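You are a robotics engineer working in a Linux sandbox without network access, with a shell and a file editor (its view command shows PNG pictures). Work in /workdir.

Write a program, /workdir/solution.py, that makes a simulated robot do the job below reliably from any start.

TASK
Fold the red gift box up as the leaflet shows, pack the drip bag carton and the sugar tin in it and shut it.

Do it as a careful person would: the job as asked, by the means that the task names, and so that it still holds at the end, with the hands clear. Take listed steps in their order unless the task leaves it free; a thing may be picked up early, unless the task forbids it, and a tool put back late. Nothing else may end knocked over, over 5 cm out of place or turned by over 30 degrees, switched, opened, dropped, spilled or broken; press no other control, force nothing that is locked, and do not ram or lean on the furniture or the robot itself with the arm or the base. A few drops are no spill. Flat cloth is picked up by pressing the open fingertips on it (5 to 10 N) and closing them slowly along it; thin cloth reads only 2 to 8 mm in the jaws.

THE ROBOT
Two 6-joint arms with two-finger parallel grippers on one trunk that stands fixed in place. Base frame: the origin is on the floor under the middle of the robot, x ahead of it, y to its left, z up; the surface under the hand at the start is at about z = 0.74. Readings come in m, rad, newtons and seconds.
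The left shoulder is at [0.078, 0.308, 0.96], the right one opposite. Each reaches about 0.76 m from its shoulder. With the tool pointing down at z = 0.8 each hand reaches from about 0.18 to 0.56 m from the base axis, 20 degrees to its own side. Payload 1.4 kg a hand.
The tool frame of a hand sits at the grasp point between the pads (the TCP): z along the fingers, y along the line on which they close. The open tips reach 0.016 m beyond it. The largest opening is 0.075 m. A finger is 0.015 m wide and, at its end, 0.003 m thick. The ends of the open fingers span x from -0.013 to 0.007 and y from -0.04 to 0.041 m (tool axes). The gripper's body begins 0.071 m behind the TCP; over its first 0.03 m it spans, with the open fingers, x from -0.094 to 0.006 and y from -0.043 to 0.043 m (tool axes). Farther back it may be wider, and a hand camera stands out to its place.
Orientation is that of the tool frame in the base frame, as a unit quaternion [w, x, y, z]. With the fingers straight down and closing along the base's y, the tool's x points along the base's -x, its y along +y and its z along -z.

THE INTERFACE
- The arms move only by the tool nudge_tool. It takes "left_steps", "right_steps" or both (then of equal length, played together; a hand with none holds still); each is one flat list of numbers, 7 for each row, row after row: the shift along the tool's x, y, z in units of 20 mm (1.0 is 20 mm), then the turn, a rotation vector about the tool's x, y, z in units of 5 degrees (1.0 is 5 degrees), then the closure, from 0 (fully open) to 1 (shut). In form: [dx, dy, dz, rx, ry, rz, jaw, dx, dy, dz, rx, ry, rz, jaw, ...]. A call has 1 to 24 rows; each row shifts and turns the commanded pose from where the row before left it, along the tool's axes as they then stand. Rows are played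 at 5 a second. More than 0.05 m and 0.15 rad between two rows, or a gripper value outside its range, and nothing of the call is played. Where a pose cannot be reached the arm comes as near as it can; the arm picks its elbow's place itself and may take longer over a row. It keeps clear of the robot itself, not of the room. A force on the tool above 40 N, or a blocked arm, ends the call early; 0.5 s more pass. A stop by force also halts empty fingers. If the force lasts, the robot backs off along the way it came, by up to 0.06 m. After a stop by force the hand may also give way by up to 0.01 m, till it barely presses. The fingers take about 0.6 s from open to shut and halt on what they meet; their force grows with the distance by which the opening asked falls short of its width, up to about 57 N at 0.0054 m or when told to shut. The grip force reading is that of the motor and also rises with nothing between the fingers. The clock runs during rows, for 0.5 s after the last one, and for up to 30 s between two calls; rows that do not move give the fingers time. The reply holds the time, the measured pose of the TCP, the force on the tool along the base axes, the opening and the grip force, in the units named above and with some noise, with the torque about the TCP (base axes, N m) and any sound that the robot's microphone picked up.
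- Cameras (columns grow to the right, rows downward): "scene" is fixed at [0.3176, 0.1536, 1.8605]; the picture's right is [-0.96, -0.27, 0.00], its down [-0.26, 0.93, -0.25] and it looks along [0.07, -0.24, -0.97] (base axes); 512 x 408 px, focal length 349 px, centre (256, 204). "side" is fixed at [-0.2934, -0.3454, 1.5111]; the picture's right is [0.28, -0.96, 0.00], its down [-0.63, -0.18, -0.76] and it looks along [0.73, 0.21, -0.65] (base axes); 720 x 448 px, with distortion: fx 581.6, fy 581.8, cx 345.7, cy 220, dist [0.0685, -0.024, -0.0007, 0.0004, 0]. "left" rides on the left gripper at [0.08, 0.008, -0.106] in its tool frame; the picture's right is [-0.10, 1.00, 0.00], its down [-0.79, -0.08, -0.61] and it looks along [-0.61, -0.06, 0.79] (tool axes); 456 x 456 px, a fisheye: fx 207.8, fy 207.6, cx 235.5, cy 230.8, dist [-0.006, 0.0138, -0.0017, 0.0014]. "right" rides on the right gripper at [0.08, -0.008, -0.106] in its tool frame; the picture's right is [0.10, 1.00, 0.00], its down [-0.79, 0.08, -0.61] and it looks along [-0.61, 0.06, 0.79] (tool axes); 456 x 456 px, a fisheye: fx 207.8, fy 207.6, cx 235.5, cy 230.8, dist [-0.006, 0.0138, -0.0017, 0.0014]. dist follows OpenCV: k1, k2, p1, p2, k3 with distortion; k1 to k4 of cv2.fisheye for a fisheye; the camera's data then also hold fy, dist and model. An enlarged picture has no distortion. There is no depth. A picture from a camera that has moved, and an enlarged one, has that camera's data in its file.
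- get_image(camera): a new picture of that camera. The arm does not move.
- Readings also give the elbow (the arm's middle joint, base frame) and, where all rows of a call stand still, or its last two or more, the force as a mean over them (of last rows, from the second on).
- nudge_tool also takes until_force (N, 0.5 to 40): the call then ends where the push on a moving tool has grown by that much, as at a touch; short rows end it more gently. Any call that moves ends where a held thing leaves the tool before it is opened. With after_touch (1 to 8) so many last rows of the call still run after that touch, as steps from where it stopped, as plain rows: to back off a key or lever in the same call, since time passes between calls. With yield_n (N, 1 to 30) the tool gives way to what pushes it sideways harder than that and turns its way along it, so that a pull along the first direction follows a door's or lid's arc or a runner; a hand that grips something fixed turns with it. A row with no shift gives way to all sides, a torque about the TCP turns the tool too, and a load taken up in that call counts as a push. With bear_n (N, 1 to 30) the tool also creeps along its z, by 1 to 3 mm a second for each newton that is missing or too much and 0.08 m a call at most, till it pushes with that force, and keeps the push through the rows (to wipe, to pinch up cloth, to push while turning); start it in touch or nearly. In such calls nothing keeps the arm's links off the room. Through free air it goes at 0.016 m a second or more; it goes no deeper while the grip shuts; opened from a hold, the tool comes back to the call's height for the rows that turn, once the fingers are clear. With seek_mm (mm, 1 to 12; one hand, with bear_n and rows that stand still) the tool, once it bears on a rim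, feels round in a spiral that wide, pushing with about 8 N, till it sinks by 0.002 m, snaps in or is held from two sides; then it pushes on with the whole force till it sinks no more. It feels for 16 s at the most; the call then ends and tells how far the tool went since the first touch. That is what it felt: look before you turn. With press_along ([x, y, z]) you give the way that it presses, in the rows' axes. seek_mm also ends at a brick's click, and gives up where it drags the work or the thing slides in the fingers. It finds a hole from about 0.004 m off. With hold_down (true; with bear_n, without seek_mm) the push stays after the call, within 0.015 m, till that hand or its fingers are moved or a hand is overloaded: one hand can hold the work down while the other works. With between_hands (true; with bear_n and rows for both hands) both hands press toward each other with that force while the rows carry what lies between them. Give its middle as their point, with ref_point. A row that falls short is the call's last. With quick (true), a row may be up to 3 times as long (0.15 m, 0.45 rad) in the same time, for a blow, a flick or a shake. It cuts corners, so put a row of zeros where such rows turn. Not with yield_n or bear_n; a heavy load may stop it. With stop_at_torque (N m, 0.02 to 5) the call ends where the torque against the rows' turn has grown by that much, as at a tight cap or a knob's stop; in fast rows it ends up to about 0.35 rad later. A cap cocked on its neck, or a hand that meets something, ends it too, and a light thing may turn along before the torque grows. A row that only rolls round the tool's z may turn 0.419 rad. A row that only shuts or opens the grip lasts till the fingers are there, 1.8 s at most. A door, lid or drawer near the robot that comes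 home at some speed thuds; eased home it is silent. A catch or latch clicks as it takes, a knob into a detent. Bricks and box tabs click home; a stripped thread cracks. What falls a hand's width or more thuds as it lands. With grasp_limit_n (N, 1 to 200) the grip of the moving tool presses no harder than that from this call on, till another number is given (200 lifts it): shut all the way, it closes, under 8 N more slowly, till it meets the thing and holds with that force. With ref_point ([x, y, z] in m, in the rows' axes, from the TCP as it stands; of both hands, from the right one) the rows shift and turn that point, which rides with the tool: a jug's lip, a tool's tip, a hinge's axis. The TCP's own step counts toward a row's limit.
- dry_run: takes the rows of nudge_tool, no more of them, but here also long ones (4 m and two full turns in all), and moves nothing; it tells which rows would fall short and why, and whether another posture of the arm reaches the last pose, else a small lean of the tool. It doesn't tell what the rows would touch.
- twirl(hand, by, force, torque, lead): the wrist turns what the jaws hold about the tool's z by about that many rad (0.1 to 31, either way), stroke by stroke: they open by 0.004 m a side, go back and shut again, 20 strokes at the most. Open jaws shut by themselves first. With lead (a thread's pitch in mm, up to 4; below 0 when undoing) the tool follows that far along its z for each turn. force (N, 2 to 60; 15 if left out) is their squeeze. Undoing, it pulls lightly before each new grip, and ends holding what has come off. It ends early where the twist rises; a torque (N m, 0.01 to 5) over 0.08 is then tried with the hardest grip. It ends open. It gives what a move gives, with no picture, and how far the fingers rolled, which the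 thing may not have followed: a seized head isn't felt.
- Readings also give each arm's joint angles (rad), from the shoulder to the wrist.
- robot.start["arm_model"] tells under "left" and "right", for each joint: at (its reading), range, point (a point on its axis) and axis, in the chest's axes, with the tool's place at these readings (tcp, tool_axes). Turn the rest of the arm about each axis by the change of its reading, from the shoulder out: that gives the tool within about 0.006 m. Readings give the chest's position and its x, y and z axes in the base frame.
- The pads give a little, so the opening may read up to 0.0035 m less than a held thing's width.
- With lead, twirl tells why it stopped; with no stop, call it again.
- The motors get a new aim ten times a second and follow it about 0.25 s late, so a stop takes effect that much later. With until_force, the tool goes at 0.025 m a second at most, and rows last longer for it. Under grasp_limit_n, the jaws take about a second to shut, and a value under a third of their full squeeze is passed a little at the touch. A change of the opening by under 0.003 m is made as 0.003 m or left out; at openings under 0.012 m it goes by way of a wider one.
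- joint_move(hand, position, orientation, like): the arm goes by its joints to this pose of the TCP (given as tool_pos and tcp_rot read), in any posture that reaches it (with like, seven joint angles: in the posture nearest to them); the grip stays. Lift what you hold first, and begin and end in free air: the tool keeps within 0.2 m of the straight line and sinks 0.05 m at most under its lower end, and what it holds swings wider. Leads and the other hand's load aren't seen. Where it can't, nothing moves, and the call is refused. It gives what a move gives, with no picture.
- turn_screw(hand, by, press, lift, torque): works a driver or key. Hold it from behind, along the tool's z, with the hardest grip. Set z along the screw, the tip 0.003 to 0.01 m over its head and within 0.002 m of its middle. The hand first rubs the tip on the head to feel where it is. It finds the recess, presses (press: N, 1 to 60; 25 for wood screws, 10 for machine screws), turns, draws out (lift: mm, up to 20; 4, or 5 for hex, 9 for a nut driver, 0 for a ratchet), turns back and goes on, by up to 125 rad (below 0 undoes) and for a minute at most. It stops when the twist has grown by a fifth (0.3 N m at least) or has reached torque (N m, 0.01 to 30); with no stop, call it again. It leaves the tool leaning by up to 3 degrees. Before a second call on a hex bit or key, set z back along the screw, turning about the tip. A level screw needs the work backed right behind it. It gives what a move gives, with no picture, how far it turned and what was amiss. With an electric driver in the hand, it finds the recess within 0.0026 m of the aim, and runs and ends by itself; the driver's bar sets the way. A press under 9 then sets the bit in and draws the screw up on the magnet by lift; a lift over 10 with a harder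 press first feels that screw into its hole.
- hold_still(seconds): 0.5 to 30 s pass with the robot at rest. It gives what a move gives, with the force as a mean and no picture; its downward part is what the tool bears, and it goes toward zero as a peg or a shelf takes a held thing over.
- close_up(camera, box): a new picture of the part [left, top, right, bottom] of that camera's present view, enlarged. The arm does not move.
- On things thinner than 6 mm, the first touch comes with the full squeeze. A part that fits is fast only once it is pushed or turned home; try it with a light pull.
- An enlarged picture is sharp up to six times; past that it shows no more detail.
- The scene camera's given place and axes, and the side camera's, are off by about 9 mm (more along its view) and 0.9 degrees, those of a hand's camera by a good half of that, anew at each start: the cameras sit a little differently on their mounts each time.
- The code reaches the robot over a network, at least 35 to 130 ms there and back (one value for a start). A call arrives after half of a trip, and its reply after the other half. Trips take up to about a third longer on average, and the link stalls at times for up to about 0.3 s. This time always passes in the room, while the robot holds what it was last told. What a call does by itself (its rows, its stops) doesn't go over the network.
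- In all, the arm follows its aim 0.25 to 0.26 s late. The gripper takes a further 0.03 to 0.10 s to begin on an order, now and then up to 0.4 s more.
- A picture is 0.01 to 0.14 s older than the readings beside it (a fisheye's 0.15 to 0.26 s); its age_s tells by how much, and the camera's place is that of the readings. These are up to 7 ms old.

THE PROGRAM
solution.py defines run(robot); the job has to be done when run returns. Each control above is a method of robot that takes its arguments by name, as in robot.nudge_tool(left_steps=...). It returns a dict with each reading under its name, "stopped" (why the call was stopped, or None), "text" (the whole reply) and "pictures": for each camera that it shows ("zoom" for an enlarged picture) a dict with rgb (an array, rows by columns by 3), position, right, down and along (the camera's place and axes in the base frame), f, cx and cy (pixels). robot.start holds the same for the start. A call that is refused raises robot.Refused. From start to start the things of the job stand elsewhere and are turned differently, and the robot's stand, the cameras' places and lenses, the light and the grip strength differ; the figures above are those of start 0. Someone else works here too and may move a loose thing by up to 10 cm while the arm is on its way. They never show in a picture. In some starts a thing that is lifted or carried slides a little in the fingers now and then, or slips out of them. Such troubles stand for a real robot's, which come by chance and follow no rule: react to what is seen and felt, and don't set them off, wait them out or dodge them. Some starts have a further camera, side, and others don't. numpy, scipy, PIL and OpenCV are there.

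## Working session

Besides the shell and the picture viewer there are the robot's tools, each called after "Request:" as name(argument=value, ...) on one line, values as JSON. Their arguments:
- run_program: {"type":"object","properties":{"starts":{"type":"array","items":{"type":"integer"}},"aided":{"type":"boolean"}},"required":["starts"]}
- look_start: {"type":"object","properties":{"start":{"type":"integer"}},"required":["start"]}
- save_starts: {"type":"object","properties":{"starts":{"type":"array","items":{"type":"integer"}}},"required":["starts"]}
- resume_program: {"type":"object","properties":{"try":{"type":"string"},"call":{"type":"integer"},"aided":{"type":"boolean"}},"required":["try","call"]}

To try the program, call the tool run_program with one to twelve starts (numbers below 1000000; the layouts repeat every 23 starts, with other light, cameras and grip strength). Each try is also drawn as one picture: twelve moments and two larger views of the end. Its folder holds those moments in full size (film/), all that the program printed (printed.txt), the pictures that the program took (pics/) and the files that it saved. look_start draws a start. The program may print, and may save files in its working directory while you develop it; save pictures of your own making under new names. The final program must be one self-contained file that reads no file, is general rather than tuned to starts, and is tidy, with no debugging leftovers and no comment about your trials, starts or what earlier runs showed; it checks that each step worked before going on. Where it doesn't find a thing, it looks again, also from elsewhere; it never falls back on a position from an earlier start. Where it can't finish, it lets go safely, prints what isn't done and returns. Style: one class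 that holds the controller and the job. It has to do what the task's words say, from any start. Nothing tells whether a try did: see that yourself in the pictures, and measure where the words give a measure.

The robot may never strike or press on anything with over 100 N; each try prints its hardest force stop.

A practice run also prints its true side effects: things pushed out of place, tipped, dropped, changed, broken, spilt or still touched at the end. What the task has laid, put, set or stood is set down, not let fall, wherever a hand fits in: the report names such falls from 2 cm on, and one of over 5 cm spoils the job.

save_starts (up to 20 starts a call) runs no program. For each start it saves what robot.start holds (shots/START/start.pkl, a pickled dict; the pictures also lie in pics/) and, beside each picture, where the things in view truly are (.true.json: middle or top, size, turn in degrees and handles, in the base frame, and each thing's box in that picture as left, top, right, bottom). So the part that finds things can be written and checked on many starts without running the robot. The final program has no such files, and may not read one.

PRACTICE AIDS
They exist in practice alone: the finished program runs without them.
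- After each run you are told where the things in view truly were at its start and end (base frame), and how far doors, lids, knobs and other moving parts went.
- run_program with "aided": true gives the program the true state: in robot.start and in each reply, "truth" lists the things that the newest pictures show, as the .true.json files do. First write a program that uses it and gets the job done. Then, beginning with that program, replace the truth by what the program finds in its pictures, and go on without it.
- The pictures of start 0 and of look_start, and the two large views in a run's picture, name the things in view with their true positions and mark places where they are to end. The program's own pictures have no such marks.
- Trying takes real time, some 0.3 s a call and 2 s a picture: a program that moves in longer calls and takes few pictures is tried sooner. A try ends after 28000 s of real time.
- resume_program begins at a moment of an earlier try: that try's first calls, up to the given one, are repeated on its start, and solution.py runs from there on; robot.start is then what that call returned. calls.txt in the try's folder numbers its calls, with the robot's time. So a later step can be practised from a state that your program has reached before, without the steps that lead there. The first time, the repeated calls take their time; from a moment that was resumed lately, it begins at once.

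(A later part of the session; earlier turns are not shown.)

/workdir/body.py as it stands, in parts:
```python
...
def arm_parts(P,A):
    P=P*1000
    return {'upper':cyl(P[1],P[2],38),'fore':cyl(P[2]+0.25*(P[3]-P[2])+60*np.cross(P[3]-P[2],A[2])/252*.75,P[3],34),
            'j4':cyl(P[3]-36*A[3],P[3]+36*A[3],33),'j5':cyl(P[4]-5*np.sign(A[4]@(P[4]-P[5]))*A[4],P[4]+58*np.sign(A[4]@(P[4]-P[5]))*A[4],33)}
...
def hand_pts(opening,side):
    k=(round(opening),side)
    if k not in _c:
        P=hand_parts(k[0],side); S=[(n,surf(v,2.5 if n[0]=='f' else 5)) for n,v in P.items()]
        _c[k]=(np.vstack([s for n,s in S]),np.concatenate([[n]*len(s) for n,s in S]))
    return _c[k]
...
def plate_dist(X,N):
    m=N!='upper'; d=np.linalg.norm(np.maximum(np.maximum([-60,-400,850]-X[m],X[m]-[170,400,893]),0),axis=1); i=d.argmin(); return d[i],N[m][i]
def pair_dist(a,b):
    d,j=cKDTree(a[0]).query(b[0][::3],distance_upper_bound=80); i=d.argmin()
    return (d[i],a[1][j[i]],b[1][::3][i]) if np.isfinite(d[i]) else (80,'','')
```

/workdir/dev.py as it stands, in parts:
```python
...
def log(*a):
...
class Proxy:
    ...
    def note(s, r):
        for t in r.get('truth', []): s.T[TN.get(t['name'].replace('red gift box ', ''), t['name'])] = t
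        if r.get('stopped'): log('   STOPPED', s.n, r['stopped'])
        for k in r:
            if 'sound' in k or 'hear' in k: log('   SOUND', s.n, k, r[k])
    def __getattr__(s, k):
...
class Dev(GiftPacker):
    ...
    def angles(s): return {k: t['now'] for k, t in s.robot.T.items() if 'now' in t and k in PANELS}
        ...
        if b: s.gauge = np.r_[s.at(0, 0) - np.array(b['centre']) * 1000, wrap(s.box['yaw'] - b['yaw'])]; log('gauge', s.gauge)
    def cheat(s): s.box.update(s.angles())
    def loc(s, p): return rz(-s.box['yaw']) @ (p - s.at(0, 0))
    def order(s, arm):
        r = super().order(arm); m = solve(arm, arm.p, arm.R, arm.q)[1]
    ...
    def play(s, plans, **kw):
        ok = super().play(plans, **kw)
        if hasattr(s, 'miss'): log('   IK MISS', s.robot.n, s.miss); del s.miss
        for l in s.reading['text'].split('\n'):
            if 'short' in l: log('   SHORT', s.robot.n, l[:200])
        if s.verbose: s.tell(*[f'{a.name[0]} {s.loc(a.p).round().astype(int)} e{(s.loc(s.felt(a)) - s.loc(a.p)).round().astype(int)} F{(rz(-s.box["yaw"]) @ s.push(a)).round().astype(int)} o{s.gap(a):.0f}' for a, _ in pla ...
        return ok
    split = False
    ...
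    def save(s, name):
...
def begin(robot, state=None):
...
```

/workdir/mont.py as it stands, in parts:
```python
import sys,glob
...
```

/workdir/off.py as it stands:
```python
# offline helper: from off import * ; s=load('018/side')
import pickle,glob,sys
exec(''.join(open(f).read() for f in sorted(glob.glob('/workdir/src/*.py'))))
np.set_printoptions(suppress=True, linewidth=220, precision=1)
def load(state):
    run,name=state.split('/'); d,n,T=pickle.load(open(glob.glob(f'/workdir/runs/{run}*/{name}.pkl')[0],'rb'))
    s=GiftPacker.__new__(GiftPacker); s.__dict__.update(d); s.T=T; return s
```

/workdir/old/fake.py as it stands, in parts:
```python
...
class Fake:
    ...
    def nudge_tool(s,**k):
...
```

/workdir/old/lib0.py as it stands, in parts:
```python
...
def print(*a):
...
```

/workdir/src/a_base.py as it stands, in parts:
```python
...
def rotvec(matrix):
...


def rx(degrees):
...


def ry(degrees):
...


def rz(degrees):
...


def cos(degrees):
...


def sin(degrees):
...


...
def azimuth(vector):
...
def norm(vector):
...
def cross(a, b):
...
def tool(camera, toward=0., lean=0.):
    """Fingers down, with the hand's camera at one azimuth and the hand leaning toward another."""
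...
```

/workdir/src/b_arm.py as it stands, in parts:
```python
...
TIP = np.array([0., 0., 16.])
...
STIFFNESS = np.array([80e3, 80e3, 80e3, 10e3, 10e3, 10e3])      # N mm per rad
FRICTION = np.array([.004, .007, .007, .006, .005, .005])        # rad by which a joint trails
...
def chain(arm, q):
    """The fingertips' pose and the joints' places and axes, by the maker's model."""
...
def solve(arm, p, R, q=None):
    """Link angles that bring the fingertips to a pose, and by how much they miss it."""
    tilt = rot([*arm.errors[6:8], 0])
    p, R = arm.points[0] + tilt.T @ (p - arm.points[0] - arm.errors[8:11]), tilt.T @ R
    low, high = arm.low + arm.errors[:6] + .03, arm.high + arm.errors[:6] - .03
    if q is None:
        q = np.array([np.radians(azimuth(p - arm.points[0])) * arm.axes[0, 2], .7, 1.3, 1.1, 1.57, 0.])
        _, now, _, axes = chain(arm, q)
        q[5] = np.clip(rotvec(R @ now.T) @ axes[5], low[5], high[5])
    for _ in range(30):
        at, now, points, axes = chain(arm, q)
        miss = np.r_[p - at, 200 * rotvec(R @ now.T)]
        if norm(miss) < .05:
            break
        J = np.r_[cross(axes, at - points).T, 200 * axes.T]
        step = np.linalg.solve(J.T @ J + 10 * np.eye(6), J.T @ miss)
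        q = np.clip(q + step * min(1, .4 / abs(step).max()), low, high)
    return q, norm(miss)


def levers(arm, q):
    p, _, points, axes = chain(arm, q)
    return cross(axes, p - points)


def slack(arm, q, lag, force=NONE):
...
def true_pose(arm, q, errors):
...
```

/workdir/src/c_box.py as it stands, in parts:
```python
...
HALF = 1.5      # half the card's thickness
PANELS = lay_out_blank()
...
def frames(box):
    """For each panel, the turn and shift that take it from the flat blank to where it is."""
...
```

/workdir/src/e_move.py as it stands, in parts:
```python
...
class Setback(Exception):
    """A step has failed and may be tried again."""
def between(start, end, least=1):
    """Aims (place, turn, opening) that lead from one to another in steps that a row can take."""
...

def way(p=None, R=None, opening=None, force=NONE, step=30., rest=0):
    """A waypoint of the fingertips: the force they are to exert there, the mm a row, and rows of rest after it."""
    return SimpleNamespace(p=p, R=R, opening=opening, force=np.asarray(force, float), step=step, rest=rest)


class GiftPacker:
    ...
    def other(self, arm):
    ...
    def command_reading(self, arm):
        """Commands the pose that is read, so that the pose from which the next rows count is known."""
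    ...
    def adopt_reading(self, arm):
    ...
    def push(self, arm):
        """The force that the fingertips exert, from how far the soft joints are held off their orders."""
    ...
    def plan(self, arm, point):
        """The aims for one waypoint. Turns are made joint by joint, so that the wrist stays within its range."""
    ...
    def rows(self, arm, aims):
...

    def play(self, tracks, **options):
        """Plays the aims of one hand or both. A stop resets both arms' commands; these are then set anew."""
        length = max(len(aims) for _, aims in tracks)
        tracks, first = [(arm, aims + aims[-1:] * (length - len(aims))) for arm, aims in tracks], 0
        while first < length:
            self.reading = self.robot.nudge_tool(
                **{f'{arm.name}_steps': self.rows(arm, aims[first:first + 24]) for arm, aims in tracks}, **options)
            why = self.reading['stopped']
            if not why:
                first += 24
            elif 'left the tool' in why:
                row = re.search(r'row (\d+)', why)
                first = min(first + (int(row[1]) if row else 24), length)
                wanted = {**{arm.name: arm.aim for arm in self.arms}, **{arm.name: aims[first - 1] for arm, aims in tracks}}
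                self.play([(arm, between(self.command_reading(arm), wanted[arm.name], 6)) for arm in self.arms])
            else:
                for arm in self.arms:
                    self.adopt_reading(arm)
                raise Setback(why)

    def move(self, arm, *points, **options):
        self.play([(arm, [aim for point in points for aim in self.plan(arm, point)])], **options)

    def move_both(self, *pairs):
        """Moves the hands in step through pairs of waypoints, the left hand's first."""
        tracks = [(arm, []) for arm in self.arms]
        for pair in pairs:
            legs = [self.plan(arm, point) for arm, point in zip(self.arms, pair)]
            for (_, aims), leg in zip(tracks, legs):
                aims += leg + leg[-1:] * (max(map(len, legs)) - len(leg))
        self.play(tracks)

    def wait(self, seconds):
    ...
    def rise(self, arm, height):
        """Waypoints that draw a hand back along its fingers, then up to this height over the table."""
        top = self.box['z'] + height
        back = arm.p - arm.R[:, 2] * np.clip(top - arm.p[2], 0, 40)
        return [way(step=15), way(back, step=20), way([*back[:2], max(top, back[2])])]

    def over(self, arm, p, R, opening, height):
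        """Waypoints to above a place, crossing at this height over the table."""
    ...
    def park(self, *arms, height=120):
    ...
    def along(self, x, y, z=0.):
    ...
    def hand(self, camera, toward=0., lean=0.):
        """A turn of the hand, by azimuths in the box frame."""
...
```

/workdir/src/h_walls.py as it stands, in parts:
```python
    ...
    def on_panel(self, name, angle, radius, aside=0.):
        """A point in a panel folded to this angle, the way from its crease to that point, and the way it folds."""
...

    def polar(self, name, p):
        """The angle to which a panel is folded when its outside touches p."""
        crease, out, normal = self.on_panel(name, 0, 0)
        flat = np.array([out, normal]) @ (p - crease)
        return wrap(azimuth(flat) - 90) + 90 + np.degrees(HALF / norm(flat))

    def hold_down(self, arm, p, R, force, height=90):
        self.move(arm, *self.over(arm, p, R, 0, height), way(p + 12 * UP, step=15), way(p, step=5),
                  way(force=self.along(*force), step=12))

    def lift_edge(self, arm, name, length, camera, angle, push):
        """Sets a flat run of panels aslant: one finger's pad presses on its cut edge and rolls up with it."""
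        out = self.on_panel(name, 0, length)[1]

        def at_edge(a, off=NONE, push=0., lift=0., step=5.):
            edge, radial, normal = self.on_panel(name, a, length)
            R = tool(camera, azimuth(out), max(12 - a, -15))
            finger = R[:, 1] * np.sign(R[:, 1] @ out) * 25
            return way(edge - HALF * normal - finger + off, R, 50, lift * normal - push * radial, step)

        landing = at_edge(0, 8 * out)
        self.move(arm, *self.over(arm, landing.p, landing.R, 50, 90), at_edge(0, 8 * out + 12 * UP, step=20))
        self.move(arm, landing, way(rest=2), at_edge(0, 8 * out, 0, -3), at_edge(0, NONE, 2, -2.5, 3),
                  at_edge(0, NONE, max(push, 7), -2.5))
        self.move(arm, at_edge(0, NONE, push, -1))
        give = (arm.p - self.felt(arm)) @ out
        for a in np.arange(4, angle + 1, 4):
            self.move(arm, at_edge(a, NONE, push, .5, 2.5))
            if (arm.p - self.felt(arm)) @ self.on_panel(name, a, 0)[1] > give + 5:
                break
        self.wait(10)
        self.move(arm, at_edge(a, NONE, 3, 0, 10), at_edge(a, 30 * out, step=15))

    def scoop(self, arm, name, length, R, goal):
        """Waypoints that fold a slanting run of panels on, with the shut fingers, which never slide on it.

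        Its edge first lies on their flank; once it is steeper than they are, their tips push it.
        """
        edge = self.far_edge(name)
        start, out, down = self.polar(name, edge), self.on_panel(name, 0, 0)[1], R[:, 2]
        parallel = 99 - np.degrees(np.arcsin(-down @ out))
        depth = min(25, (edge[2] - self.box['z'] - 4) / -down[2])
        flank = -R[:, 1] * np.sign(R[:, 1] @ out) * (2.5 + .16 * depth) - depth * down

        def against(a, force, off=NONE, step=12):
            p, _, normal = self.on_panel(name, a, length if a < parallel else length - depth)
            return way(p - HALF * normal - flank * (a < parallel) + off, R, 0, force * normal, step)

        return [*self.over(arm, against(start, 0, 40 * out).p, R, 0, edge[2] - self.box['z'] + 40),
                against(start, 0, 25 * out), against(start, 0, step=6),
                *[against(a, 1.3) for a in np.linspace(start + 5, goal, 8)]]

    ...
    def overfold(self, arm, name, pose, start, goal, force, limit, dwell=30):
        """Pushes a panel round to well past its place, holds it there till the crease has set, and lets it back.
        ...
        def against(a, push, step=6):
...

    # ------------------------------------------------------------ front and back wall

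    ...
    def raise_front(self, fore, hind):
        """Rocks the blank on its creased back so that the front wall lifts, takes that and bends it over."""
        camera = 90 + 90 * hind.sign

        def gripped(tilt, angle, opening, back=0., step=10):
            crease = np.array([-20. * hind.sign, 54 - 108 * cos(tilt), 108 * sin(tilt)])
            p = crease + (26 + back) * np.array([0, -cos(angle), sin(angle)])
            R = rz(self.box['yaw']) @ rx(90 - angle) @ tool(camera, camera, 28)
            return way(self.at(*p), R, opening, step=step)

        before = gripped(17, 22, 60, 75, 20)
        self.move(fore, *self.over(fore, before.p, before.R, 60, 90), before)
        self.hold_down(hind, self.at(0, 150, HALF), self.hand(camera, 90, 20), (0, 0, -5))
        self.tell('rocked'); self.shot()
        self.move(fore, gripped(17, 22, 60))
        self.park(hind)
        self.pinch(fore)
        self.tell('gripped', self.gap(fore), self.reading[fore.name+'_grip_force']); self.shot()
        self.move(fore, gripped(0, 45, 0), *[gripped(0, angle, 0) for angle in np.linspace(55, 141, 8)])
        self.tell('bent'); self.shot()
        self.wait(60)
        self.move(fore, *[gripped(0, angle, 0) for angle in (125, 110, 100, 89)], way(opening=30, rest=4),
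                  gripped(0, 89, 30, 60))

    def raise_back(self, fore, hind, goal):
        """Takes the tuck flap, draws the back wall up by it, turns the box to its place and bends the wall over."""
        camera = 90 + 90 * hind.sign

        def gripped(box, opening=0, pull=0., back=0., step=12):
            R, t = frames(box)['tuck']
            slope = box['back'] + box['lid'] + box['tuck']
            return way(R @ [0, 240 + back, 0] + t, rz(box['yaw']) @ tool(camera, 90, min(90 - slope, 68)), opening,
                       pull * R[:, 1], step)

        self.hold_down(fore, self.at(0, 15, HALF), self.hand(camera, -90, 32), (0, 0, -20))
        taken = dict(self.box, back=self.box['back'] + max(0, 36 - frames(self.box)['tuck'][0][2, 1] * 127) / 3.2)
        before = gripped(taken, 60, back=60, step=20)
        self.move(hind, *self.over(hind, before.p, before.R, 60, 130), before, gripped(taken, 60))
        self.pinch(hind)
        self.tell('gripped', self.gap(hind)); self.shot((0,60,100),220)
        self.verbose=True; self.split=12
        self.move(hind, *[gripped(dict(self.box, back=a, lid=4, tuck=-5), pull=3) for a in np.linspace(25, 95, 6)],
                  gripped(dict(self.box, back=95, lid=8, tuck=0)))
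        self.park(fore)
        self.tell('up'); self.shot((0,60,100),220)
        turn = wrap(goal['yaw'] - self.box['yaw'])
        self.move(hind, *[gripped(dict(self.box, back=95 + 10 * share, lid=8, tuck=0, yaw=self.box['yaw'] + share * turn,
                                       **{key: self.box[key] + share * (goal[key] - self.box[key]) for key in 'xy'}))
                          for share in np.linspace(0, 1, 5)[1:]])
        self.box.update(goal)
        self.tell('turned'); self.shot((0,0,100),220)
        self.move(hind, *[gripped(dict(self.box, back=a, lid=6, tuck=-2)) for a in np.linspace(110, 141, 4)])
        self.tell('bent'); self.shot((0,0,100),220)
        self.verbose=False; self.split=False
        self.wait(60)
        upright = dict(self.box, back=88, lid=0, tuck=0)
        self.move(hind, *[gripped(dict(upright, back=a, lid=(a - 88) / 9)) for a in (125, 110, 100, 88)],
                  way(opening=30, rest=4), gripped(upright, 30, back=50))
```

```bash
cd /workdir
python - <<'E'
s=open('src/b_arm.py').read()
a=s.index("    for _ in range(30):"); b=s.index("def levers")
s=s[:a]+'''    for _ in range(30):
        at, now, points, axes = chain(arm, q)
        miss = np.r_[p - at, 200 * rotvec(R @ now.T)]
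        J = np.r_[cross(axes, at - points).T, 200 * axes.T]
        step = np.linalg.solve(J.T @ J + 10 * np.eye(6), J.T @ miss)
        free = np.where(step > 0, q < high, q > low)
        if not free.all():
            J, weights = J * free, np.repeat([1, .03], 3)
            step = np.linalg.solve((J.T * weights) @ J + 10 * np.eye(6), J.T @ (weights * miss))
        q = np.clip(q + step * min(1, .4 / (abs(step).max() + 1e-9)), low, high)
        if norm(step) < 2e-4:
            break
    return q, norm(miss)


'''+s[b:]
s=s.replace('''and by how much they miss it."""''','''and by how much they miss it.

    At a joint's limit the hand gives up its lean rather than its place.
    """''')
open('src/b_arm.py','w').write(s)
E
./mk - <<'E'
def main(robot):
    s=begin(robot,'037/front')
    L,F=s.left,s.right; y=s.box['yaw']
    for t in (2,5,10,30,60): s.wait(t); log(t,s.angles()['front'])
    s.hold_down(L,s.at(0,45,HALF),s.hand(180,90,50),(0,0,-15))
    for a in (75,65,55,45,35):
        p,_,n=s.on_panel('front',a,45)
        s.move(F,*s.over(F,s.at(0,-30,45),s.hand(180,-90,0),0,80),way(s.at(0,-30,45),step=15),way(p+5*n,force=-n*(85-a)/12,step=5)); b=s.angles()['front']
        s.move(F,way(s.at(0,-30,45),step=8)); c=s.angles()['front']; s.wait(20); log(a,b,c,s.angles()['front'])
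E
```

```text
(no output)
```

Request:
resume_program(try="037_start1", call=141, aided=true)

```text
start 1: the program ran to its end; ended at 627 s after 24 calls; force stops 0; side effects: gift box is still touched; picture: runs/038_start1/film.png
truly, at the start (base frame, m): red gift box middle [0.446, -0.007, 0.747], turned -59.0 degrees; drip bag carton middle [0.507, 0.315, 0.754], turned -146.0 degrees; red gift box inside top [0.45, -0.005, 0.748], turned -59.0 degrees; sugar tin middle [0.461, -0.354, 0.754], turned -160.0 degrees; red gift box left inner wall middle [0.348, 0.154, 0.747], turned to 0.0 degrees (shut 90.0, open 0.0); red gift box left wall top middle [0.365, 0.127, 0.747], turned to 0.0 degrees (shut 90.0, open 0.0)
truly, at the end (base frame, m): red gift box middle [0.435, -0.045, 0.747], turned -5.0 degrees; drip bag carton middle [0.507, 0.315, 0.754], turned -146.0 degrees; red gift box inside top [0.435, -0.041, 0.748], turned -5.0 degrees; sugar tin middle [0.461, -0.354, 0.754], turned -160.0 degrees; red gift box back wall middle [0.441, 0.038, 0.747], turned to -0.0 degrees (shut 90.0, open 0.0); red gift box front wall middle [0.429, -0.116, 0.77], turned to 54.0 degrees (shut 90.0, open 0.0); red gift box lid middle [0.448, 0.119, 0.755], turned to 9.5 degrees (shut 90.0, open 0.0); red gift box left back ear middle [0.328, 0.046, 0.747], turned to 0.5 degrees (shut 90.0, open 0.0); red gift box right back ear middle [0.554, 0.028, 0.747], turned to 0.1 degrees (shut 90.0, open 0.0); red gift box left front ear middle [0.316, -0.107, 0.769], turned to -1.2 degrees (shut 90.0, open 0.0); red gift box right front ear middle [0.542, -0.125, 0.769], turned to -1.2 degrees (shut 90.0, open 0.0); red gift box left outer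 wall middle [0.312, -0.035, 0.747], turned to 0.2 degrees (shut 90.0, open 0.0); red gift box right outer wall middle [0.557, -0.055, 0.747], turned to -0.0 degrees (shut 90.0, open 0.0); red gift box left lid wing middle [0.344, 0.128, 0.756], turned to 1.1 degrees (shut 90.0, open 0.0); red gift box right lid wing middle [0.551, 0.111, 0.755], turned to 0.1 degrees (shut 90.0, open 0.0); red gift box left wall top middle [0.279, -0.033, 0.747], turned to -0.0 degrees (shut 90.0, open 0.0)
truly, parts that move: red gift box left inner wall turns from 90 (shut) to 0 (open) degrees: 0 at the start, 0 to 0 on the way, -0 at the end; red gift box left wall top turns from 90 (shut) to 0 (open) degrees: 0 at the start, 0 to 0 on the way, -0 at the end; red gift box tuck flap turns from 90 (shut) to 0 (open) degrees: 0 at the start, 0 to 7.3 on the way, 0.2 at the end; red gift box left lid wing turns from 90 (shut) to 0 (open) degrees: 0 at the start, 0 to 1.1 on the way, 1.1 at the end; red gift box left front ear turns from 90 (shut) to 0 (open) degrees: 0 at the start, -2.9 to 0 on the way, -1.2 at the end; red gift box front wall turns from 90 (shut) to 0 (open) degrees: -0 at the start, -0 to 136.9 on the way, 54 at the end; red gift box back wall turns from 90 (shut) to 0 (open) degrees: -0 at the start, -0.3 to 3.4 on the way, -0 at the end; red gift box lid turns from 90 (shut) to 0 (open) degrees: 0 at the start, 0 to 23.6 on the way, 9.5 at the end
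```

```bash
cd /workdir && ./L; cat body.py | head -50
```

```text
2 81.6
5 81.6
10 81.6
30 81.6
60 81.6
75 72.3 72.3 72.3
65 60.7 65.3 65.3
55 49.3 65.3 65.3
45 39.0 63.7 63.7
35 28.5 54.0 54.0
import numpy as np
from scipy.spatial import ConvexHull, cKDTree
def boxv(lo,hi): return np.array([[x,y,z] for x in(lo[0],hi[0]) for y in(lo[1],hi[1]) for z in(lo[2],hi[2])],float)
def cyl(a,b,r,n=10):
    a=np.array(a,float);b=np.array(b,float);d=(b-a)/np.linalg.norm(b-a);u=np.cross(d,[.3,.5,.81]);u/=np.linalg.norm(u);v=np.cross(d,u)
    t=np.arange(n)*2*np.pi/n;c=r*(np.outer(np.cos(t),u)+np.outer(np.sin(t),v));return np.r_[a+c,b+c]
# finger sections: z, xmin, xmax, thickness (mm)
FS=[(16,-6,6,2.5),(-12,-28,6,7),(-45,-56,6,19),(-58,-90,6,23),(-66,-92,6,23)]
def hand_parts(opening,side=1):
    P={}
    for s in(-1,1):
        for i in range(len(FS)-1):
            P[f'f{i}{s:+d}']=np.array([[x,s*(opening/2+y),z] for z,a,b,t in FS[i:i+2] for x in(a,b) for y in(0,t)],float)
    w=opening/2+22
    P['slide']=boxv((-92,-w,-72),(6,w,-66))
    P['plate']=boxv((-94,-43,-90),(6,43,-71))
    P['motor']=cyl((-44,0,-90),(-44,0,-200),30)
    P['bx']=boxv((-92,-15,-113),(-72,15,-90))
    P['stalk']=boxv((-15,-6+8*side,-129),(80,6+8*side,-118))
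    P['cam']=boxv((74,-12+8*side,-131),(103,12+8*side,-101))
    return P
def arm_parts(P,A):
    P=P*1000
    return {'upper':cyl(P[1],P[2],38),'fore':cyl(P[2]+0.25*(P[3]-P[2])+60*np.cross(P[3]-P[2],A[2])/252*.75,P[3],34),
            'j4':cyl(P[3]-36*A[3],P[3]+36*A[3],33),'j5':cyl(P[4]-5*np.sign(A[4]@(P[4]-P[5]))*A[4],P[4]+58*np.sign(A[4]@(P[4]-P[5]))*A[4],33)}
def surf(V,step=5):
    H=ConvexHull(V); out=[V]
    for t in H.simplices:
        a,b,c=V[t]; n=int(max(np.linalg.norm(a-b),np.linalg.norm(a-c),np.linalg.norm(b-c))/step)+1
        i,j=np.mgrid[:n+1,:n+1]; m=i+j<=n
        out.append(a+np.outer(i[m]/n,b-a)+np.outer(j[m]/n,c-a))
    X=np.vstack(out); _,k=np.unique(np.round(X/(step*.7)).astype(int),axis=0,return_index=True); return X[np.sort(k)]
_c={}
def hand_pts(opening,side):
    k=(round(opening),side)
    if k not in _c:
        P=hand_parts(k[0],side); S=[(n,surf(v,2.5 if n[0]=='f' else 5)) for n,v in P.items()]
        _c[k]=(np.vstack([s for n,s in S]),np.concatenate([[n]*len(s) for n,s in S]))
    return _c[k]
def all_pts(arm,q,opening,side):
    p,R,P,A=arm.fk(q); X,N=hand_pts(opening,side); X=[X@R.T+p*1000]; N=[N]
    for n,v in arm_parts(P,A).items():
        a,b=v[:10],v[10:]; s=np.vstack([a+(b-a)*t for t in np.linspace(0,1,12)]+[a.mean(0)[None],b.mean(0)[None]]); X.append(s); N.append([n]*len(s))
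    return np.vstack(X),np.concatenate(N)
def plate_dist(X,N):
    m=N!='upper'; d=np.linalg.norm(np.maximum(np.maximum([-60,-400,850]-X[m],X[m]-[170,400,893]),0),axis=1); i=d.argmin(); return d[i],N[m][i]
def pair_dist(a,b):
    d,j=cKDTree(a[0]).query(b[0][::3],distance_upper_bound=80); i=d.argmin()
    return (d[i],a[1][j[i]],b[1][::3][i]) if np.isfinite(d[i]) else (80,'','')
```

```bash
cd /workdir
python - <<'E'
s=open('src/h_walls.py').read()
a=s.index("    def polar"); b=s.index("    def hold_down")
s=s[:a]+'''    def against(self, name, angle, radius, aside, R, force=0., step=6):
        """A waypoint at which the shut fingertips push on the outside of a panel folded to this angle."""
        p, _, normal = self.on_panel(name, angle, radius, aside)
        return way(p - (HALF + abs(normal @ R[:, :2]) @ [6, 2.5]) * normal, R, 0, force * normal, step)

'''+s[b:]
a=s.index("    def scoop"); b=s.index("    # ------------------------------------------------------------ front and back")
s=s[:a]+'''    def overfold(self, arm, name, radius, aside, R, start, goal, force, dwell=10):
        """Pushes a flap round to well past its place, holds it there for its crease to set, and lets it back."""
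        self.move(arm, *[self.against(name, a, radius, aside, R, force) for a in np.arange(start, goal - 10, 12)])
        for _ in range(5):
            self.move(arm, self.against(name, goal, radius, aside, R, force, 4))
            normal = self.on_panel(name, goal, 0)[2]
            if (arm.p - self.felt(arm)) @ normal < 1.5:
                break
            force = min(self.push(arm) @ normal + .5, force + 2)
        self.tell('overfolded')
        self.wait(dwell)
        self.move(arm, *[self.against(name, a, radius, aside, R, step=8) for a in goal - np.arange(10, 90, 15)])

'''+s[b:]
s=s.replace("def lift_edge(self, arm, name, length, camera, angle, push):","def lift_edge(self, arm, name, length, aside, camera, angle, push):").replace("edge, radial, normal = self.on_panel(name, a, length)\n","edge, radial, normal = self.on_panel(name, a, length, aside)\n").replace("R = tool(camera, azimuth(out), max(12 - a, -15))","R = tool(self.box['yaw'] + camera, azimuth(out), max(12 - a, -12))")
s=s.replace("""            return way(R @ [0, 240 + back, 0] + t, rz(box['yaw']) @ tool(camera, 90, min(90 - slope, 68)), opening,
                       pull * R[:, 1], step)""","""            turn = rz(box['yaw']) @ rx(max(slope, 28) - 90) @ tool(camera, camera, 33)
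            return way(R @ [0, 236, 0] + t - back * turn[:, 2], turn, opening, pull * (R[:, 1] + R[:, 2] / 2), step)""")
s=s.replace("self.at(0, 15, HALF), self.hand(camera, -90, 32)","self.at(0, 15, HALF), self.hand(camera, -90, 30)")
s=s.replace("        self.verbose=True; self.split=12\n","").replace("        self.verbose=False; self.split=False\n","").replace("np.linspace(55, 141, 8)","np.linspace(55, 149, 8)").replace("np.linspace(110, 141, 4)","np.linspace(110, 143, 4)")
import re
s=re.sub(r"; self\.shot\(.*\)","",s)
open('src/h_walls.py','w').write(s)
E
cat > src/i_sides.py <<'E'

    # ------------------------------------------------------------ ears and side walls

    def sided(self, arm, camera, toward, lean):
        """A turn of the right hand at the box's right side, or its mirror image for the left."""
        return self.hand(*[90 + (90 - angle) * arm.sign for angle in (camera, toward)], lean)

    def beside(self, arm, x, y, z):
        """A point of the box frame, with x toward this arm's side."""
        return self.at(-arm.sign * x, y, z)

    def hold_floor(self, arm, force=(0, 0, -15)):
        self.hold_down(arm, self.beside(arm, 32, -15, HALF + 3), self.sided(arm, -10, -10, 30), force, 100)

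    def fold_ear(self, arm, wall, goal):
        name, sign = f'{arm.name} {wall} ear', 1 if wall == 'back' else -1
        R = self.sided(arm, -158, -40 if wall == 'back' else 3, 32)
        start = self.box[name] - 22
        entry = self.against(name, start, 36 if start > 30 else 70, 67 * sign, R).p
        self.move(arm, *self.over(arm, entry, R, 0, 85), way(entry, step=15))
        self.overfold(arm, name, 36, 67 * sign, R, start, goal, 1.5)

    def roll_side(self, arm):
        """Scoops a slanting side up, rolls its inner wall over the ears and squeezes its tabs into their slots."""
        def turn(lean, forward=28):
            return rz(self.box['yaw']) @ ry(-arm.sign * lean) @ tool(-90, -90, forward)

        def finger(x, z, lean, opening, force=(0, 0), step=7):
            """The inner finger's tip at a place in the side wall's cross section."""
            p = self.beside(arm, x + opening / 2 * cos(lean), -8, z - opening / 2 * sin(lean))
            return way(p, turn(lean), opening, self.along(-arm.sign * force[0], 0, force[1]), step)

        first = finger(235, 6, 38, 0, step=12)
        self.move(arm, *self.over(arm, first.p, first.R, 0, 70), finger(235, 20, 38, 0, step=20))
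        self.move(arm, first, finger(208, 6, 38, 0, step=5),
                  *[finger(96 + r * cos(a), r * sin(a), 38, max(0, a - 35), (-sin(a), cos(a)))
                    for a, r in ((10, 108), (20, 103), (35, 99), (50, 97), (65, 97), (80, 97), (92, 97))])
        self.tell('upright'); self.shot()
        for a in (105, 120, 135, 150, 165, 180, 195, 210, 225, 240):
            x, z, lean = 88 + 40 * cos(a) + 3 * sin(a), 60 + 40 * sin(a) - 3 * cos(a), np.interp(a, [90, 180, 240], [38, 15, 3])
            self.move(arm, finger(x, z, lean, max((99 - x) / cos(lean), 57 * (a < 180)), (-3 * sin(a) * (a < 180), 3 * cos(a)), 5))
            self.tell(a)
        self.shot()
        for opening in (24, 18, 12, 0):
            self.move(arm, way(self.beside(arm, min(96 - opening / 2, 90), -8, 15), turn(0), opening, step=4, rest=1))
            self.tell(opening, self.gap(arm))
        self.shot()
        self.move(arm, way(opening=35, rest=4), way(arm.p - 75 * arm.R[:, 2], step=15))
E
cat > chk.py <<'E'
from off import *
import body
from scipy.spatial import cKDTree
def log(*a): pass
class Fake(GiftPacker):
    def reset(s): s.worst={}; s.n=0
    def wait(s,t): pass
    def shot(s,*a): pass
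    def play(s,*a,**k): pass
    def joints(s,arm): return arm.order-arm.lag-levers(arm,arm.q)@arm.force/STIFFNESS
    def felt(s,arm): return arm.p
    def gap(s,arm): return max(arm.opening,2.2)
    def pts(s,arm):
        q=arm.q-arm.errors[:6]; p,R=true_pose(arm,q,arm.errors); p0,_,P,A=chain(arm,arm.q); P=P+p-p0
        X,N=body.hand_pts(round(arm.opening/10)*10,arm.sign); X=[(X-TIP)@R.T+p]; N=[N]
        for n,v in body.arm_parts(P/1000,A).items():
            a,b=v[:10],v[10:]; c=np.vstack([a+(b-a)*t for t in np.linspace(0,1,12)]); X.append(c); N.append([n]*len(c))
        return np.vstack(X),np.concatenate(N)
    def note(s,k,v,info=''):
        if v<s.worst.get(k,(1e9,))[0]: s.worst[k]=(round(v),info)
    def order(s,arm):
        r=super().order(arm); p,R=true_pose(arm,arm.q-arm.errors[:6],arm.errors); s.n+=1
        at=(rz(-s.box['yaw'])@(arm.p-s.at(0,0))).round().astype(int).tolist(); w=arm.name[0]
        m=np.degrees(norm(rotvec(R@arm.R.T)))+norm(p-arm.p)
        if m>2: s.note(w+' IK',-m,f'{at} q{arm.q.round(1).tolist()}')
        if norm(arm.p-getattr(arm,'last',0))<8: return r
        arm.last=arm.p; X,N=me=s.pts(arm)
        d,n=body.plate_dist(X,N)
        if d<25: s.note(w+' plate',d,f'{n}{at}')
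        d,a,b=body.pair_dist(me,s.pts(s.other(arm)))
        if d<25: s.note(w+' hands',d,f'{a}/{b}{at}')
        z=np.where(np.char.startswith(N,'f0'),99,X[:,2]-s.box['z']); i=z.argmin()
        if z[i]<8: s.note(w+' table',z[i],f'{N[i]}{at}')
        for name,(Rp,t) in frames(s.box).items():
            if name not in s.watch: continue
            Y=(X-t)@Rp; near=np.nonzero(abs(Y[:,2])<4)[0]
            if len(near):
                dd=[-cv2.pointPolygonTest(PANELS[name].outline,tuple(Y[i,:2]),True) for i in near]; i=int(np.argmin(dd))
                if dd[i]<2: s.note(f'{w} hits {name}',dd[i],f'{N[near[i]]}{at}')
        return r
    def tell(s,*a):
        if s.worst: print(a[0],'|','; '.join(f'{k} {v[0]} {v[1]}' for k,v in s.worst.items()))
        s.reset()
def fake(state):
    s=load(state); s.__class__=Fake; s.reset(); s.watch=[]
    for a in s.arms:
        if len(a.aim)==2: a.aim=a.sent=(*a.aim,a.opening)
    return s
LID=['lid','tuck','left wing','right wing']
E
cat > t.py <<'E'
from chk import *
s=fake('037/front'); L,F=s.left,s.right
s.raise_back(F,L,dict(x=400,y=0,yaw=-90)); s.box.update(back=84,lid=11,front=85); s.watch=LID+['front','back']; s.park(L,height=230); s.tell('back')
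for arm in s.arms[::-1]:
    s.hold_floor(s.other(arm)); s.tell('hold')
    for w in('front','back'): s.fold_ear(arm,w,155); s.tell(w)
    s.lift_edge(arm,arm.name+' outer',123,-40,-90,28,8); s.tell('edge')
    s.roll_side(arm); s.tell('rolled'); s.park(arm); s.park(s.other(arm)); s.tell('park')
E
python t.py
```

```text
up | l hands 12 j5/fore[0, 21, 179]; r hands 3 j4/j5[-10, -39, 131]
bent | l plate 0 plate[0, -98, 99]
back | l plate 8 plate[0, -91, 107]
hold | l hits tuck -26 j5[-32, -15, 8]
overfolded | r hands 15 cam/plate[64, 31, 15]; r hits right wing -10 plate[64, 31, 15]
back | r hands 22 cam/plate[71, 24, 16]
edge | r hits right wing -16 slide[180, -40, 47]
park | l hits tuck -22 j5[-39, -16, 16]
hold | r hits tuck -24 j5[32, -15, 8]
overfolded | l hands 15 cam/plate[-64, 32, 15]; l hits left wing -10 plate[-64, 32, 15]
back | l hands 22 cam/plate[-71, 24, 16]
edge | l hits left wing -16 slide[-180, -40, 47]
24 | l hands 23 j5/j5[-84, -8, 15]; l hits tuck 1 j5[-84, -8, 15]
park | r hits tuck -22 j5[39, -16, 16]
```

```bash
cd /workdir && python - <<'E'
s=open('src/h_walls.py').read()
s=s.replace("max(12 - a, -12))","max(12 - a, -10))").replace("np.sign(R[:, 1] @ out) * 25","np.sign(R[:, 1] @ out) * 17").replace("finger + off, R, 50,","finger + off, R, 34,").replace("landing.R, 50, 90)","landing.R, 34, 90)")
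a=s.index("        self.move(hind, *[gripped(dict(self.box, back=a, lid=6")
s=s[:a]+'''
        def bent(a):
            return gripped(dict(self.box, x=self.box['x'] + (a - 88) * .9, back=a, lid=2 + (a - 88) / 5, tuck=0))

        self.move(hind, *map(bent, (110, 121, 132, 143)))
        self.tell('bent')
        self.wait(60)
        self.move(hind, *map(bent, (125, 110, 100, 88)), way(opening=30, rest=4),
                  gripped(dict(self.box, back=88, lid=2, tuck=0), 30, back=55))
'''
s=s.replace("back=a, lid=4, tuck=-5), pull=3)","back=a, lid=8, tuck=-4), pull=3)").replace("lid=8, tuck=0","lid=12, tuck=0").replace("np.linspace(25, 95, 6)","np.linspace(22, 88, 6)").replace("back=95, lid","back=88, lid").replace("back=95 + 10 * share","back=88 + 10 * share")
open('src/h_walls.py','w').write(s)
s=open('src/i_sides.py').read()
s=s.replace("self.beside(arm, 32, -15, HALF + 3), self.sided(arm, -10, -10, 30)","self.beside(arm, 35, -3, HALF + 3), self.sided(arm, -20, -38, 37)")
s=s.replace("R = self.sided(arm, -158, -40 if wall == 'back' else 3, 32)","R = self.sided(arm, -158, -48, 42) if wall == 'back' else self.sided(arm, -158, 3, 32)")
open('src/i_sides.py','w').write(s)
E
sed -i 's/back=84,lid=11/back=83,lid=9/' t.py; python t.py
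./mk - <<'E'
def main(robot):
    s=begin(robot,'037/front')
    L,F=s.left,s.right
    def relocate():
        b=s.robot.T['red gift box']; x,y,_=np.array(b['centre'])*1000+s.gauge[:3]; s.box.update(x=x,y=y,yaw=b['yaw']+s.gauge[3]); s.cheat()
    relocate()
    s.raise_back(F,L,dict(x=400,y=0,yaw=-90)); s.park(L,height=230); s.tell('back'); relocate(); s.shot((0,0,100),220)
    s.wait(.5); s.save('back')
    s.hold_floor(L); s.tell('hold')
    for w in('front','back'): s.fold_ear(F,w,155); s.tell(w); s.cheat(); s.shot()
    s.lift_edge(F,'right outer',123,-40,-90,28,8); s.tell('edge')
    s.save('edge')
E
```

```text
up | r hands 7 j4/j5[0, -5, 120]
bent | l plate 0 motor[0, -56, 86]
back | l plate 12 motor[0, -51, 96]
overfolded | r hands 20 cam/plate[64, 32, 16]
24 | r hands 20 j5/j5[84, -8, 15]
rolled | r hands 24 j5/j5[90, -20, 37]
overfolded | l hands 20 cam/plate[-64, 32, 16]
24 | l hands 23 j5/j5[-84, -8, 15]
```

Request:
resume_program(try="037_start1", call=141, aided=true)

```text
start 1: the program ran to its end; ended at 590 s after 52 calls; force stops 0; side effects: gift box is still touched; gift box front is still touched; gift box left dust is still touched; picture: runs/039_start1/film.png
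truly, at the start (base frame, m): red gift box middle [0.446, -0.007, 0.747], turned -59.0 degrees; drip bag carton middle [0.507, 0.315, 0.754], turned -146.0 degrees; red gift box inside top [0.45, -0.005, 0.748], turned -59.0 degrees; sugar tin middle [0.461, -0.354, 0.754], turned -160.0 degrees; red gift box left inner wall middle [0.348, 0.154, 0.747], turned to 0.0 degrees (shut 90.0, open 0.0); red gift box left wall top middle [0.365, 0.127, 0.747], turned to 0.0 degrees (shut 90.0, open 0.0)
truly, at the end (base frame, m): red gift box middle [0.43, -0.008, 0.747], turned -102.0 degrees; drip bag carton middle [0.519, 0.328, 0.754], turned -141.0 degrees; red gift box inside top [0.434, -0.009, 0.748], turned -102.0 degrees; sugar tin middle [0.461, -0.354, 0.754], turned -160.0 degrees; red gift box left lid wing middle [0.568, 0.068, 0.837], turned to 0.3 degrees (shut 90.0, open 0.0); red gift box left front ear middle [0.393, 0.116, 0.774], turned to -1.2 degrees (shut 90.0, open 0.0); red gift box left outer wall middle [0.456, 0.112, 0.747], turned to 0.0 degrees (shut 90.0, open 0.0); red gift box front wall middle [0.37, 0.005, 0.775], turned to 74.2 degrees (shut 90.0, open 0.0); red gift box left wall top middle [0.463, 0.144, 0.747], turned to 0.1 degrees (shut 90.0, open 0.0); red gift box left back ear middle [0.526, 0.088, 0.767], turned to 0.4 degrees (shut 90.0, open 0.0); red gift box back wall middle [0.503, -0.024, 0.768], turned to 47.2 degrees (shut 90.0, open 0.0); red gift box tuck flap middle [0.583, -0.041, 0.905], turned to -5.8 degrees (shut 90.0, open 0.0); red gift box lid middle [0.546, -0.033, 0.836], turned to 15.5 degrees (shut 90.0, open 0.0); red gift box left inner wall middle [0.47, 0.176, 0.747], turned to 0.1 degrees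 (shut 90.0, open 0.0); red gift box right front ear middle [0.346, -0.106, 0.774], turned to -1.1 degrees (shut 90.0, open 0.0); red gift box right outer wall middle [0.405, -0.128, 0.747], turned to 0.0 degrees (shut 90.0, open 0.0)
truly, parts that move: red gift box left inner wall turns from 90 (shut) to 0 (open) degrees: 0 at the start, 0 to 0.1 on the way, 0.1 at the end; red gift box left wall top turns from 90 (shut) to 0 (open) degrees: 0 at the start, 0 to 0.1 on the way, 0.1 at the end; red gift box front wall turns from 90 (shut) to 0 (open) degrees: 81.6 at the start, 74.2 to 81.6 on the way, 74.2 at the end; red gift box left front ear turns from 90 (shut) to 0 (open) degrees: -1.2 at the start, -1.2 to -1.2 on the way, -1.2 at the end; red gift box left outer wall turns from 90 (shut) to 0 (open) degrees: 0.2 at the start, 0 to 0.2 on the way, 0 at the end; red gift box right front ear turns from 90 (shut) to 0 (open) degrees: -1.2 at the start, -1.2 to -1.1 on the way, -1.1 at the end; red gift box back wall turns from 90 (shut) to 0 (open) degrees: -0 at the start, -0 to 121.1 on the way, 47.2 at the end; red gift box left back ear turns from 90 (shut) to 0 (open) degrees: 0.5 at the start, 0.4 to 0.5 on the way, 0.4 at the end
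```

```bash
cd /workdir && ./L; python mont.py - 3 400 'pics/*zoom.png' ' -3:'
```

```text
[146] gripped 2.5 dbox [0 0 0 0 0] LW=1 lid=14 tuck=13
 SHORT 149 right hand out of reach, approached as far as the arm can: row 10 (row 10: the arm would meet the other arm; short by 0.003 m and 0.0 rad)
[149] up dbox [0 -1 0 1 0] back=81 front=79 lid=18 tuck=2
[150] turned dbox [-24 10 2 13 2] back=79 lid=28 RO=2 RW=-13 tuck=10
[151] bent dbox [-57 56 12 23 13] back=120 RW=-3 tuck=0
[157] back dbox [-33 48 0 7 0] back=72 lid=14 RBE=-1 RO=0 RW=1 tuck=-5
[159] SAVED back t=488 real 162 dbox [0 0 0 0 0] 
[161] hold 
 SHORT 163 right hand out of reach, approached as far as the arm can: row 4 (row 4: the arm is stretched; short by 0.006 m and 0.017 rad)
 SHORT 165 right hand out of reach, approached as far as the arm can: row 4 (row 4: the arm is stretched; short by 0.005 m and 0.0 rad)
[170] overfolded dbox [-21 21 0 2 0] back=53 lid=10
 SHORT 172 right hand out of reach, approached as far as the arm can: row 8 (row 8: the arm is stretched; short by 0.007 m and 0.0 rad)
[172] front dbox [-20 21 0 2 0] back=40 lid=32 tuck=-3
 SHORT 174 right hand out of reach, approached as far as the arm can: row 18 (row 18: the arm is stretched; short by 0.013 m and 0.0 rad)
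[177] overfolded back=52 lid=10 tuck=-5
[179] back 
 SHORT 183 right hand out of reach, approached as far as the arm can: row 11 (row 11: the arm is stretched; short by 0.008 m and 0.017 rad)
[193] edge dbox [40 -27 0 -19 0] back=47 front=74 lid=16
[193] SAVED edge t=590 real 293 
runs/039_start1 3
```

```bash
cd /workdir && ls runs/039_start1/film; python mont.py - 4 330 'film/*' ':12'
```

```text
00_368s.png
01_395s.png
02_395s.png
03_442s.png
04_472s.png
05_497s.png
06_497s.png
07_527s.png
08_556s.png
09_589s.png
10_589s.png
11_590s.png
runs/039_start1 12
```

View /workdir/m0.png

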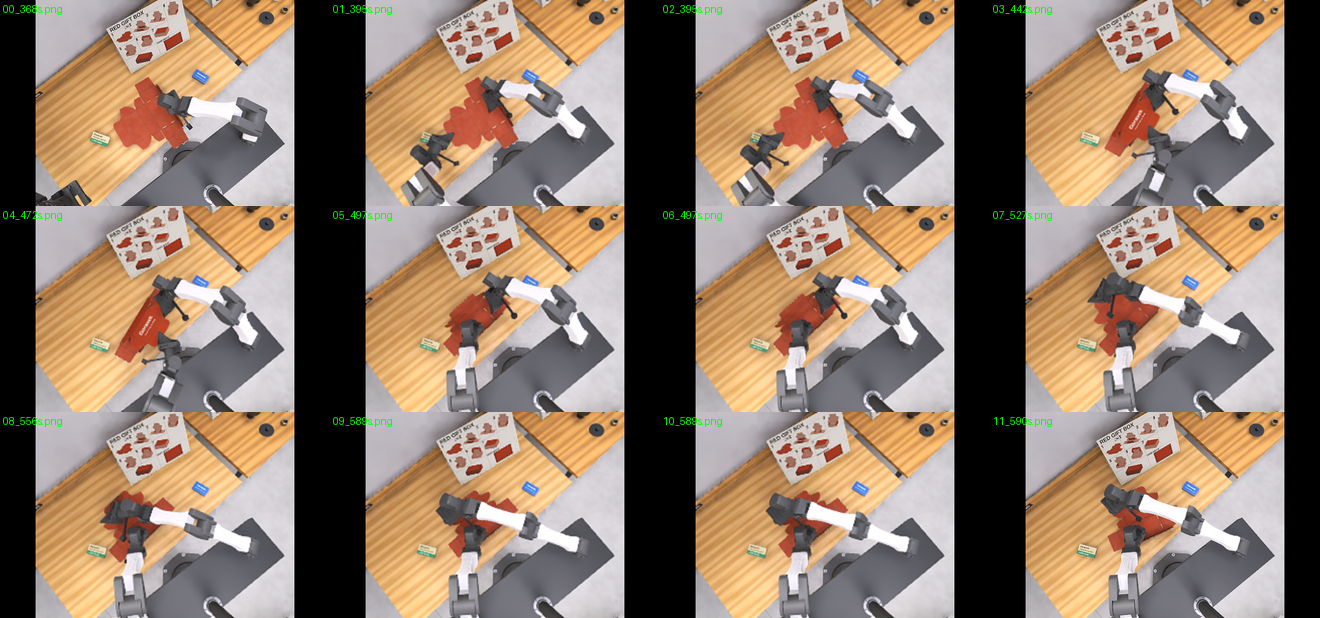

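```bash
cd /workdir
python - <<'E'
s=open('src/e_move.py').read()
a=s.index("    def play(self"); b=s.index("    def move(self")
s=s[:a]+'''    def play(self, tracks, **options):
        """Plays the aims of one hand or both.

        A call that ends early resets the commands of both arms. After a mere slip or a row that fell a little
        short, the hands go on from where they are.
        """
        tracks, breaks = level(tracks), 0
        while tracks[0][1]:
            self.reading = self.robot.nudge_tool(
                **{f'{arm.name}_steps': self.rows(arm, aims[:24]) for arm, aims in tracks}, **options)
            short = re.search(r'out of reach.*', self.reading['text'])
            why = self.reading['stopped'] or (short and short[0])
            if not why:
                tracks = [(arm, aims[24:]) for arm, aims in tracks]
                continue
            breaks += 1
            if breaks > 4 or not re.search('left the tool|out of reach', why):
                for arm in self.arms:
                    self.adopt_reading(arm)
                raise Setback(why)
            row = re.search(r'row (\\d+)', why)
            rest = {arm.name: aims[int(row[1]) + 1 if row else 1:] for arm, aims in tracks}
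            ahead = [rest.get(arm.name) or [arm.aim] for arm in self.arms]
            tracks = level([(arm, between(self.command_reading(arm), aims[0], 4) + aims[1:])
                            for arm, aims in zip(self.arms, ahead)])

'''+s[b:]
a=s.index("            legs = [self.plan"); b=s.index("        self.play(tracks)")
s=s[:a]+"            tracks = level([(arm, aims + self.plan(arm, point)) for (arm, aims), point in zip(tracks, pair)])\n"+s[b:]
s=s.replace('''def way(p=None''','''def level(tracks):
    """Makes the hands' lists of aims equally long."""
    length = max(len(aims) for _, aims in tracks)
    return [(arm, aims + aims[-1:] * (length - len(aims))) for arm, aims in tracks]


def way(p=None''')
s=s.replace("np.clip(top - arm.p[2], 0, 40)","np.clip(top - arm.p[2], 0, 85)")
open('src/e_move.py','w').write(s)
s=open('src/h_walls.py').read()
s=s.replace("        self.park(fore)\n","        self.move(fore, *self.rise(fore, 75), way(self.at(0, -130, 90)))\n        self.park(fore)\n").replace("(a - 88) * .9","(a - 88) * 1.3")
open('src/h_walls.py','w').write(s)
s=open('dev.py').read()
s=s.replace("""        for l in s.reading['text'].split('\\n'):
            if 'short' in l: log('   SHORT', s.robot.n, l[:200])
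""","").replace("        for k in r:\n","        for l in r.get('text', '').split('\\n'):\n            if 'short' in l: log('   SHORT', s.n, l[:260])\n        for k in r:\n")
s=s.replace("    def cheat(s): s.box.update(s.angles())","""    def cheat(s): s.box.update(s.angles())
    def relocate(s):
        b = s.robot.T['red gift box']; x, y, _ = np.array(b['centre']) * 1000 + s.gauge[:3]; s.box.update(x=x, y=y, yaw=b['yaw'] + s.gauge[3]); s.cheat()""")
open('dev.py','w').write(s)
E
python t.py
./mk - <<'E'
def main(robot):
    s=begin(robot,'037/front')
    L,F=s.left,s.right
    s.relocate()
    s.raise_back(F,L,dict(x=400,y=0,yaw=-90)); s.park(L,height=230); s.tell('back'); s.relocate(); s.shot((0,0,100),220)
    s.wait(.5); s.save('back')
    s.hold_floor(L); s.tell('hold')
    for w in('front','back'): s.fold_ear(F,w,155); s.tell(w); s.cheat(); s.shot()
    s.lift_edge(F,'right outer',123,-40,-90,28,8); s.tell('edge')
    s.save('edge')
E
```

```text
bent | l plate 0 motor[0, -34, 86]
back | l plate 22 motor[0, -31, 96]
overfolded | r hands 20 cam/plate[64, 32, 16]
24 | r hands 20 j5/j5[84, -8, 15]
rolled | r hands 24 j5/j5[90, -20, 37]
overfolded | l hands 20 cam/plate[-64, 32, 16]
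24 | l hands 23 j5/j5[-84, -8, 15]
```

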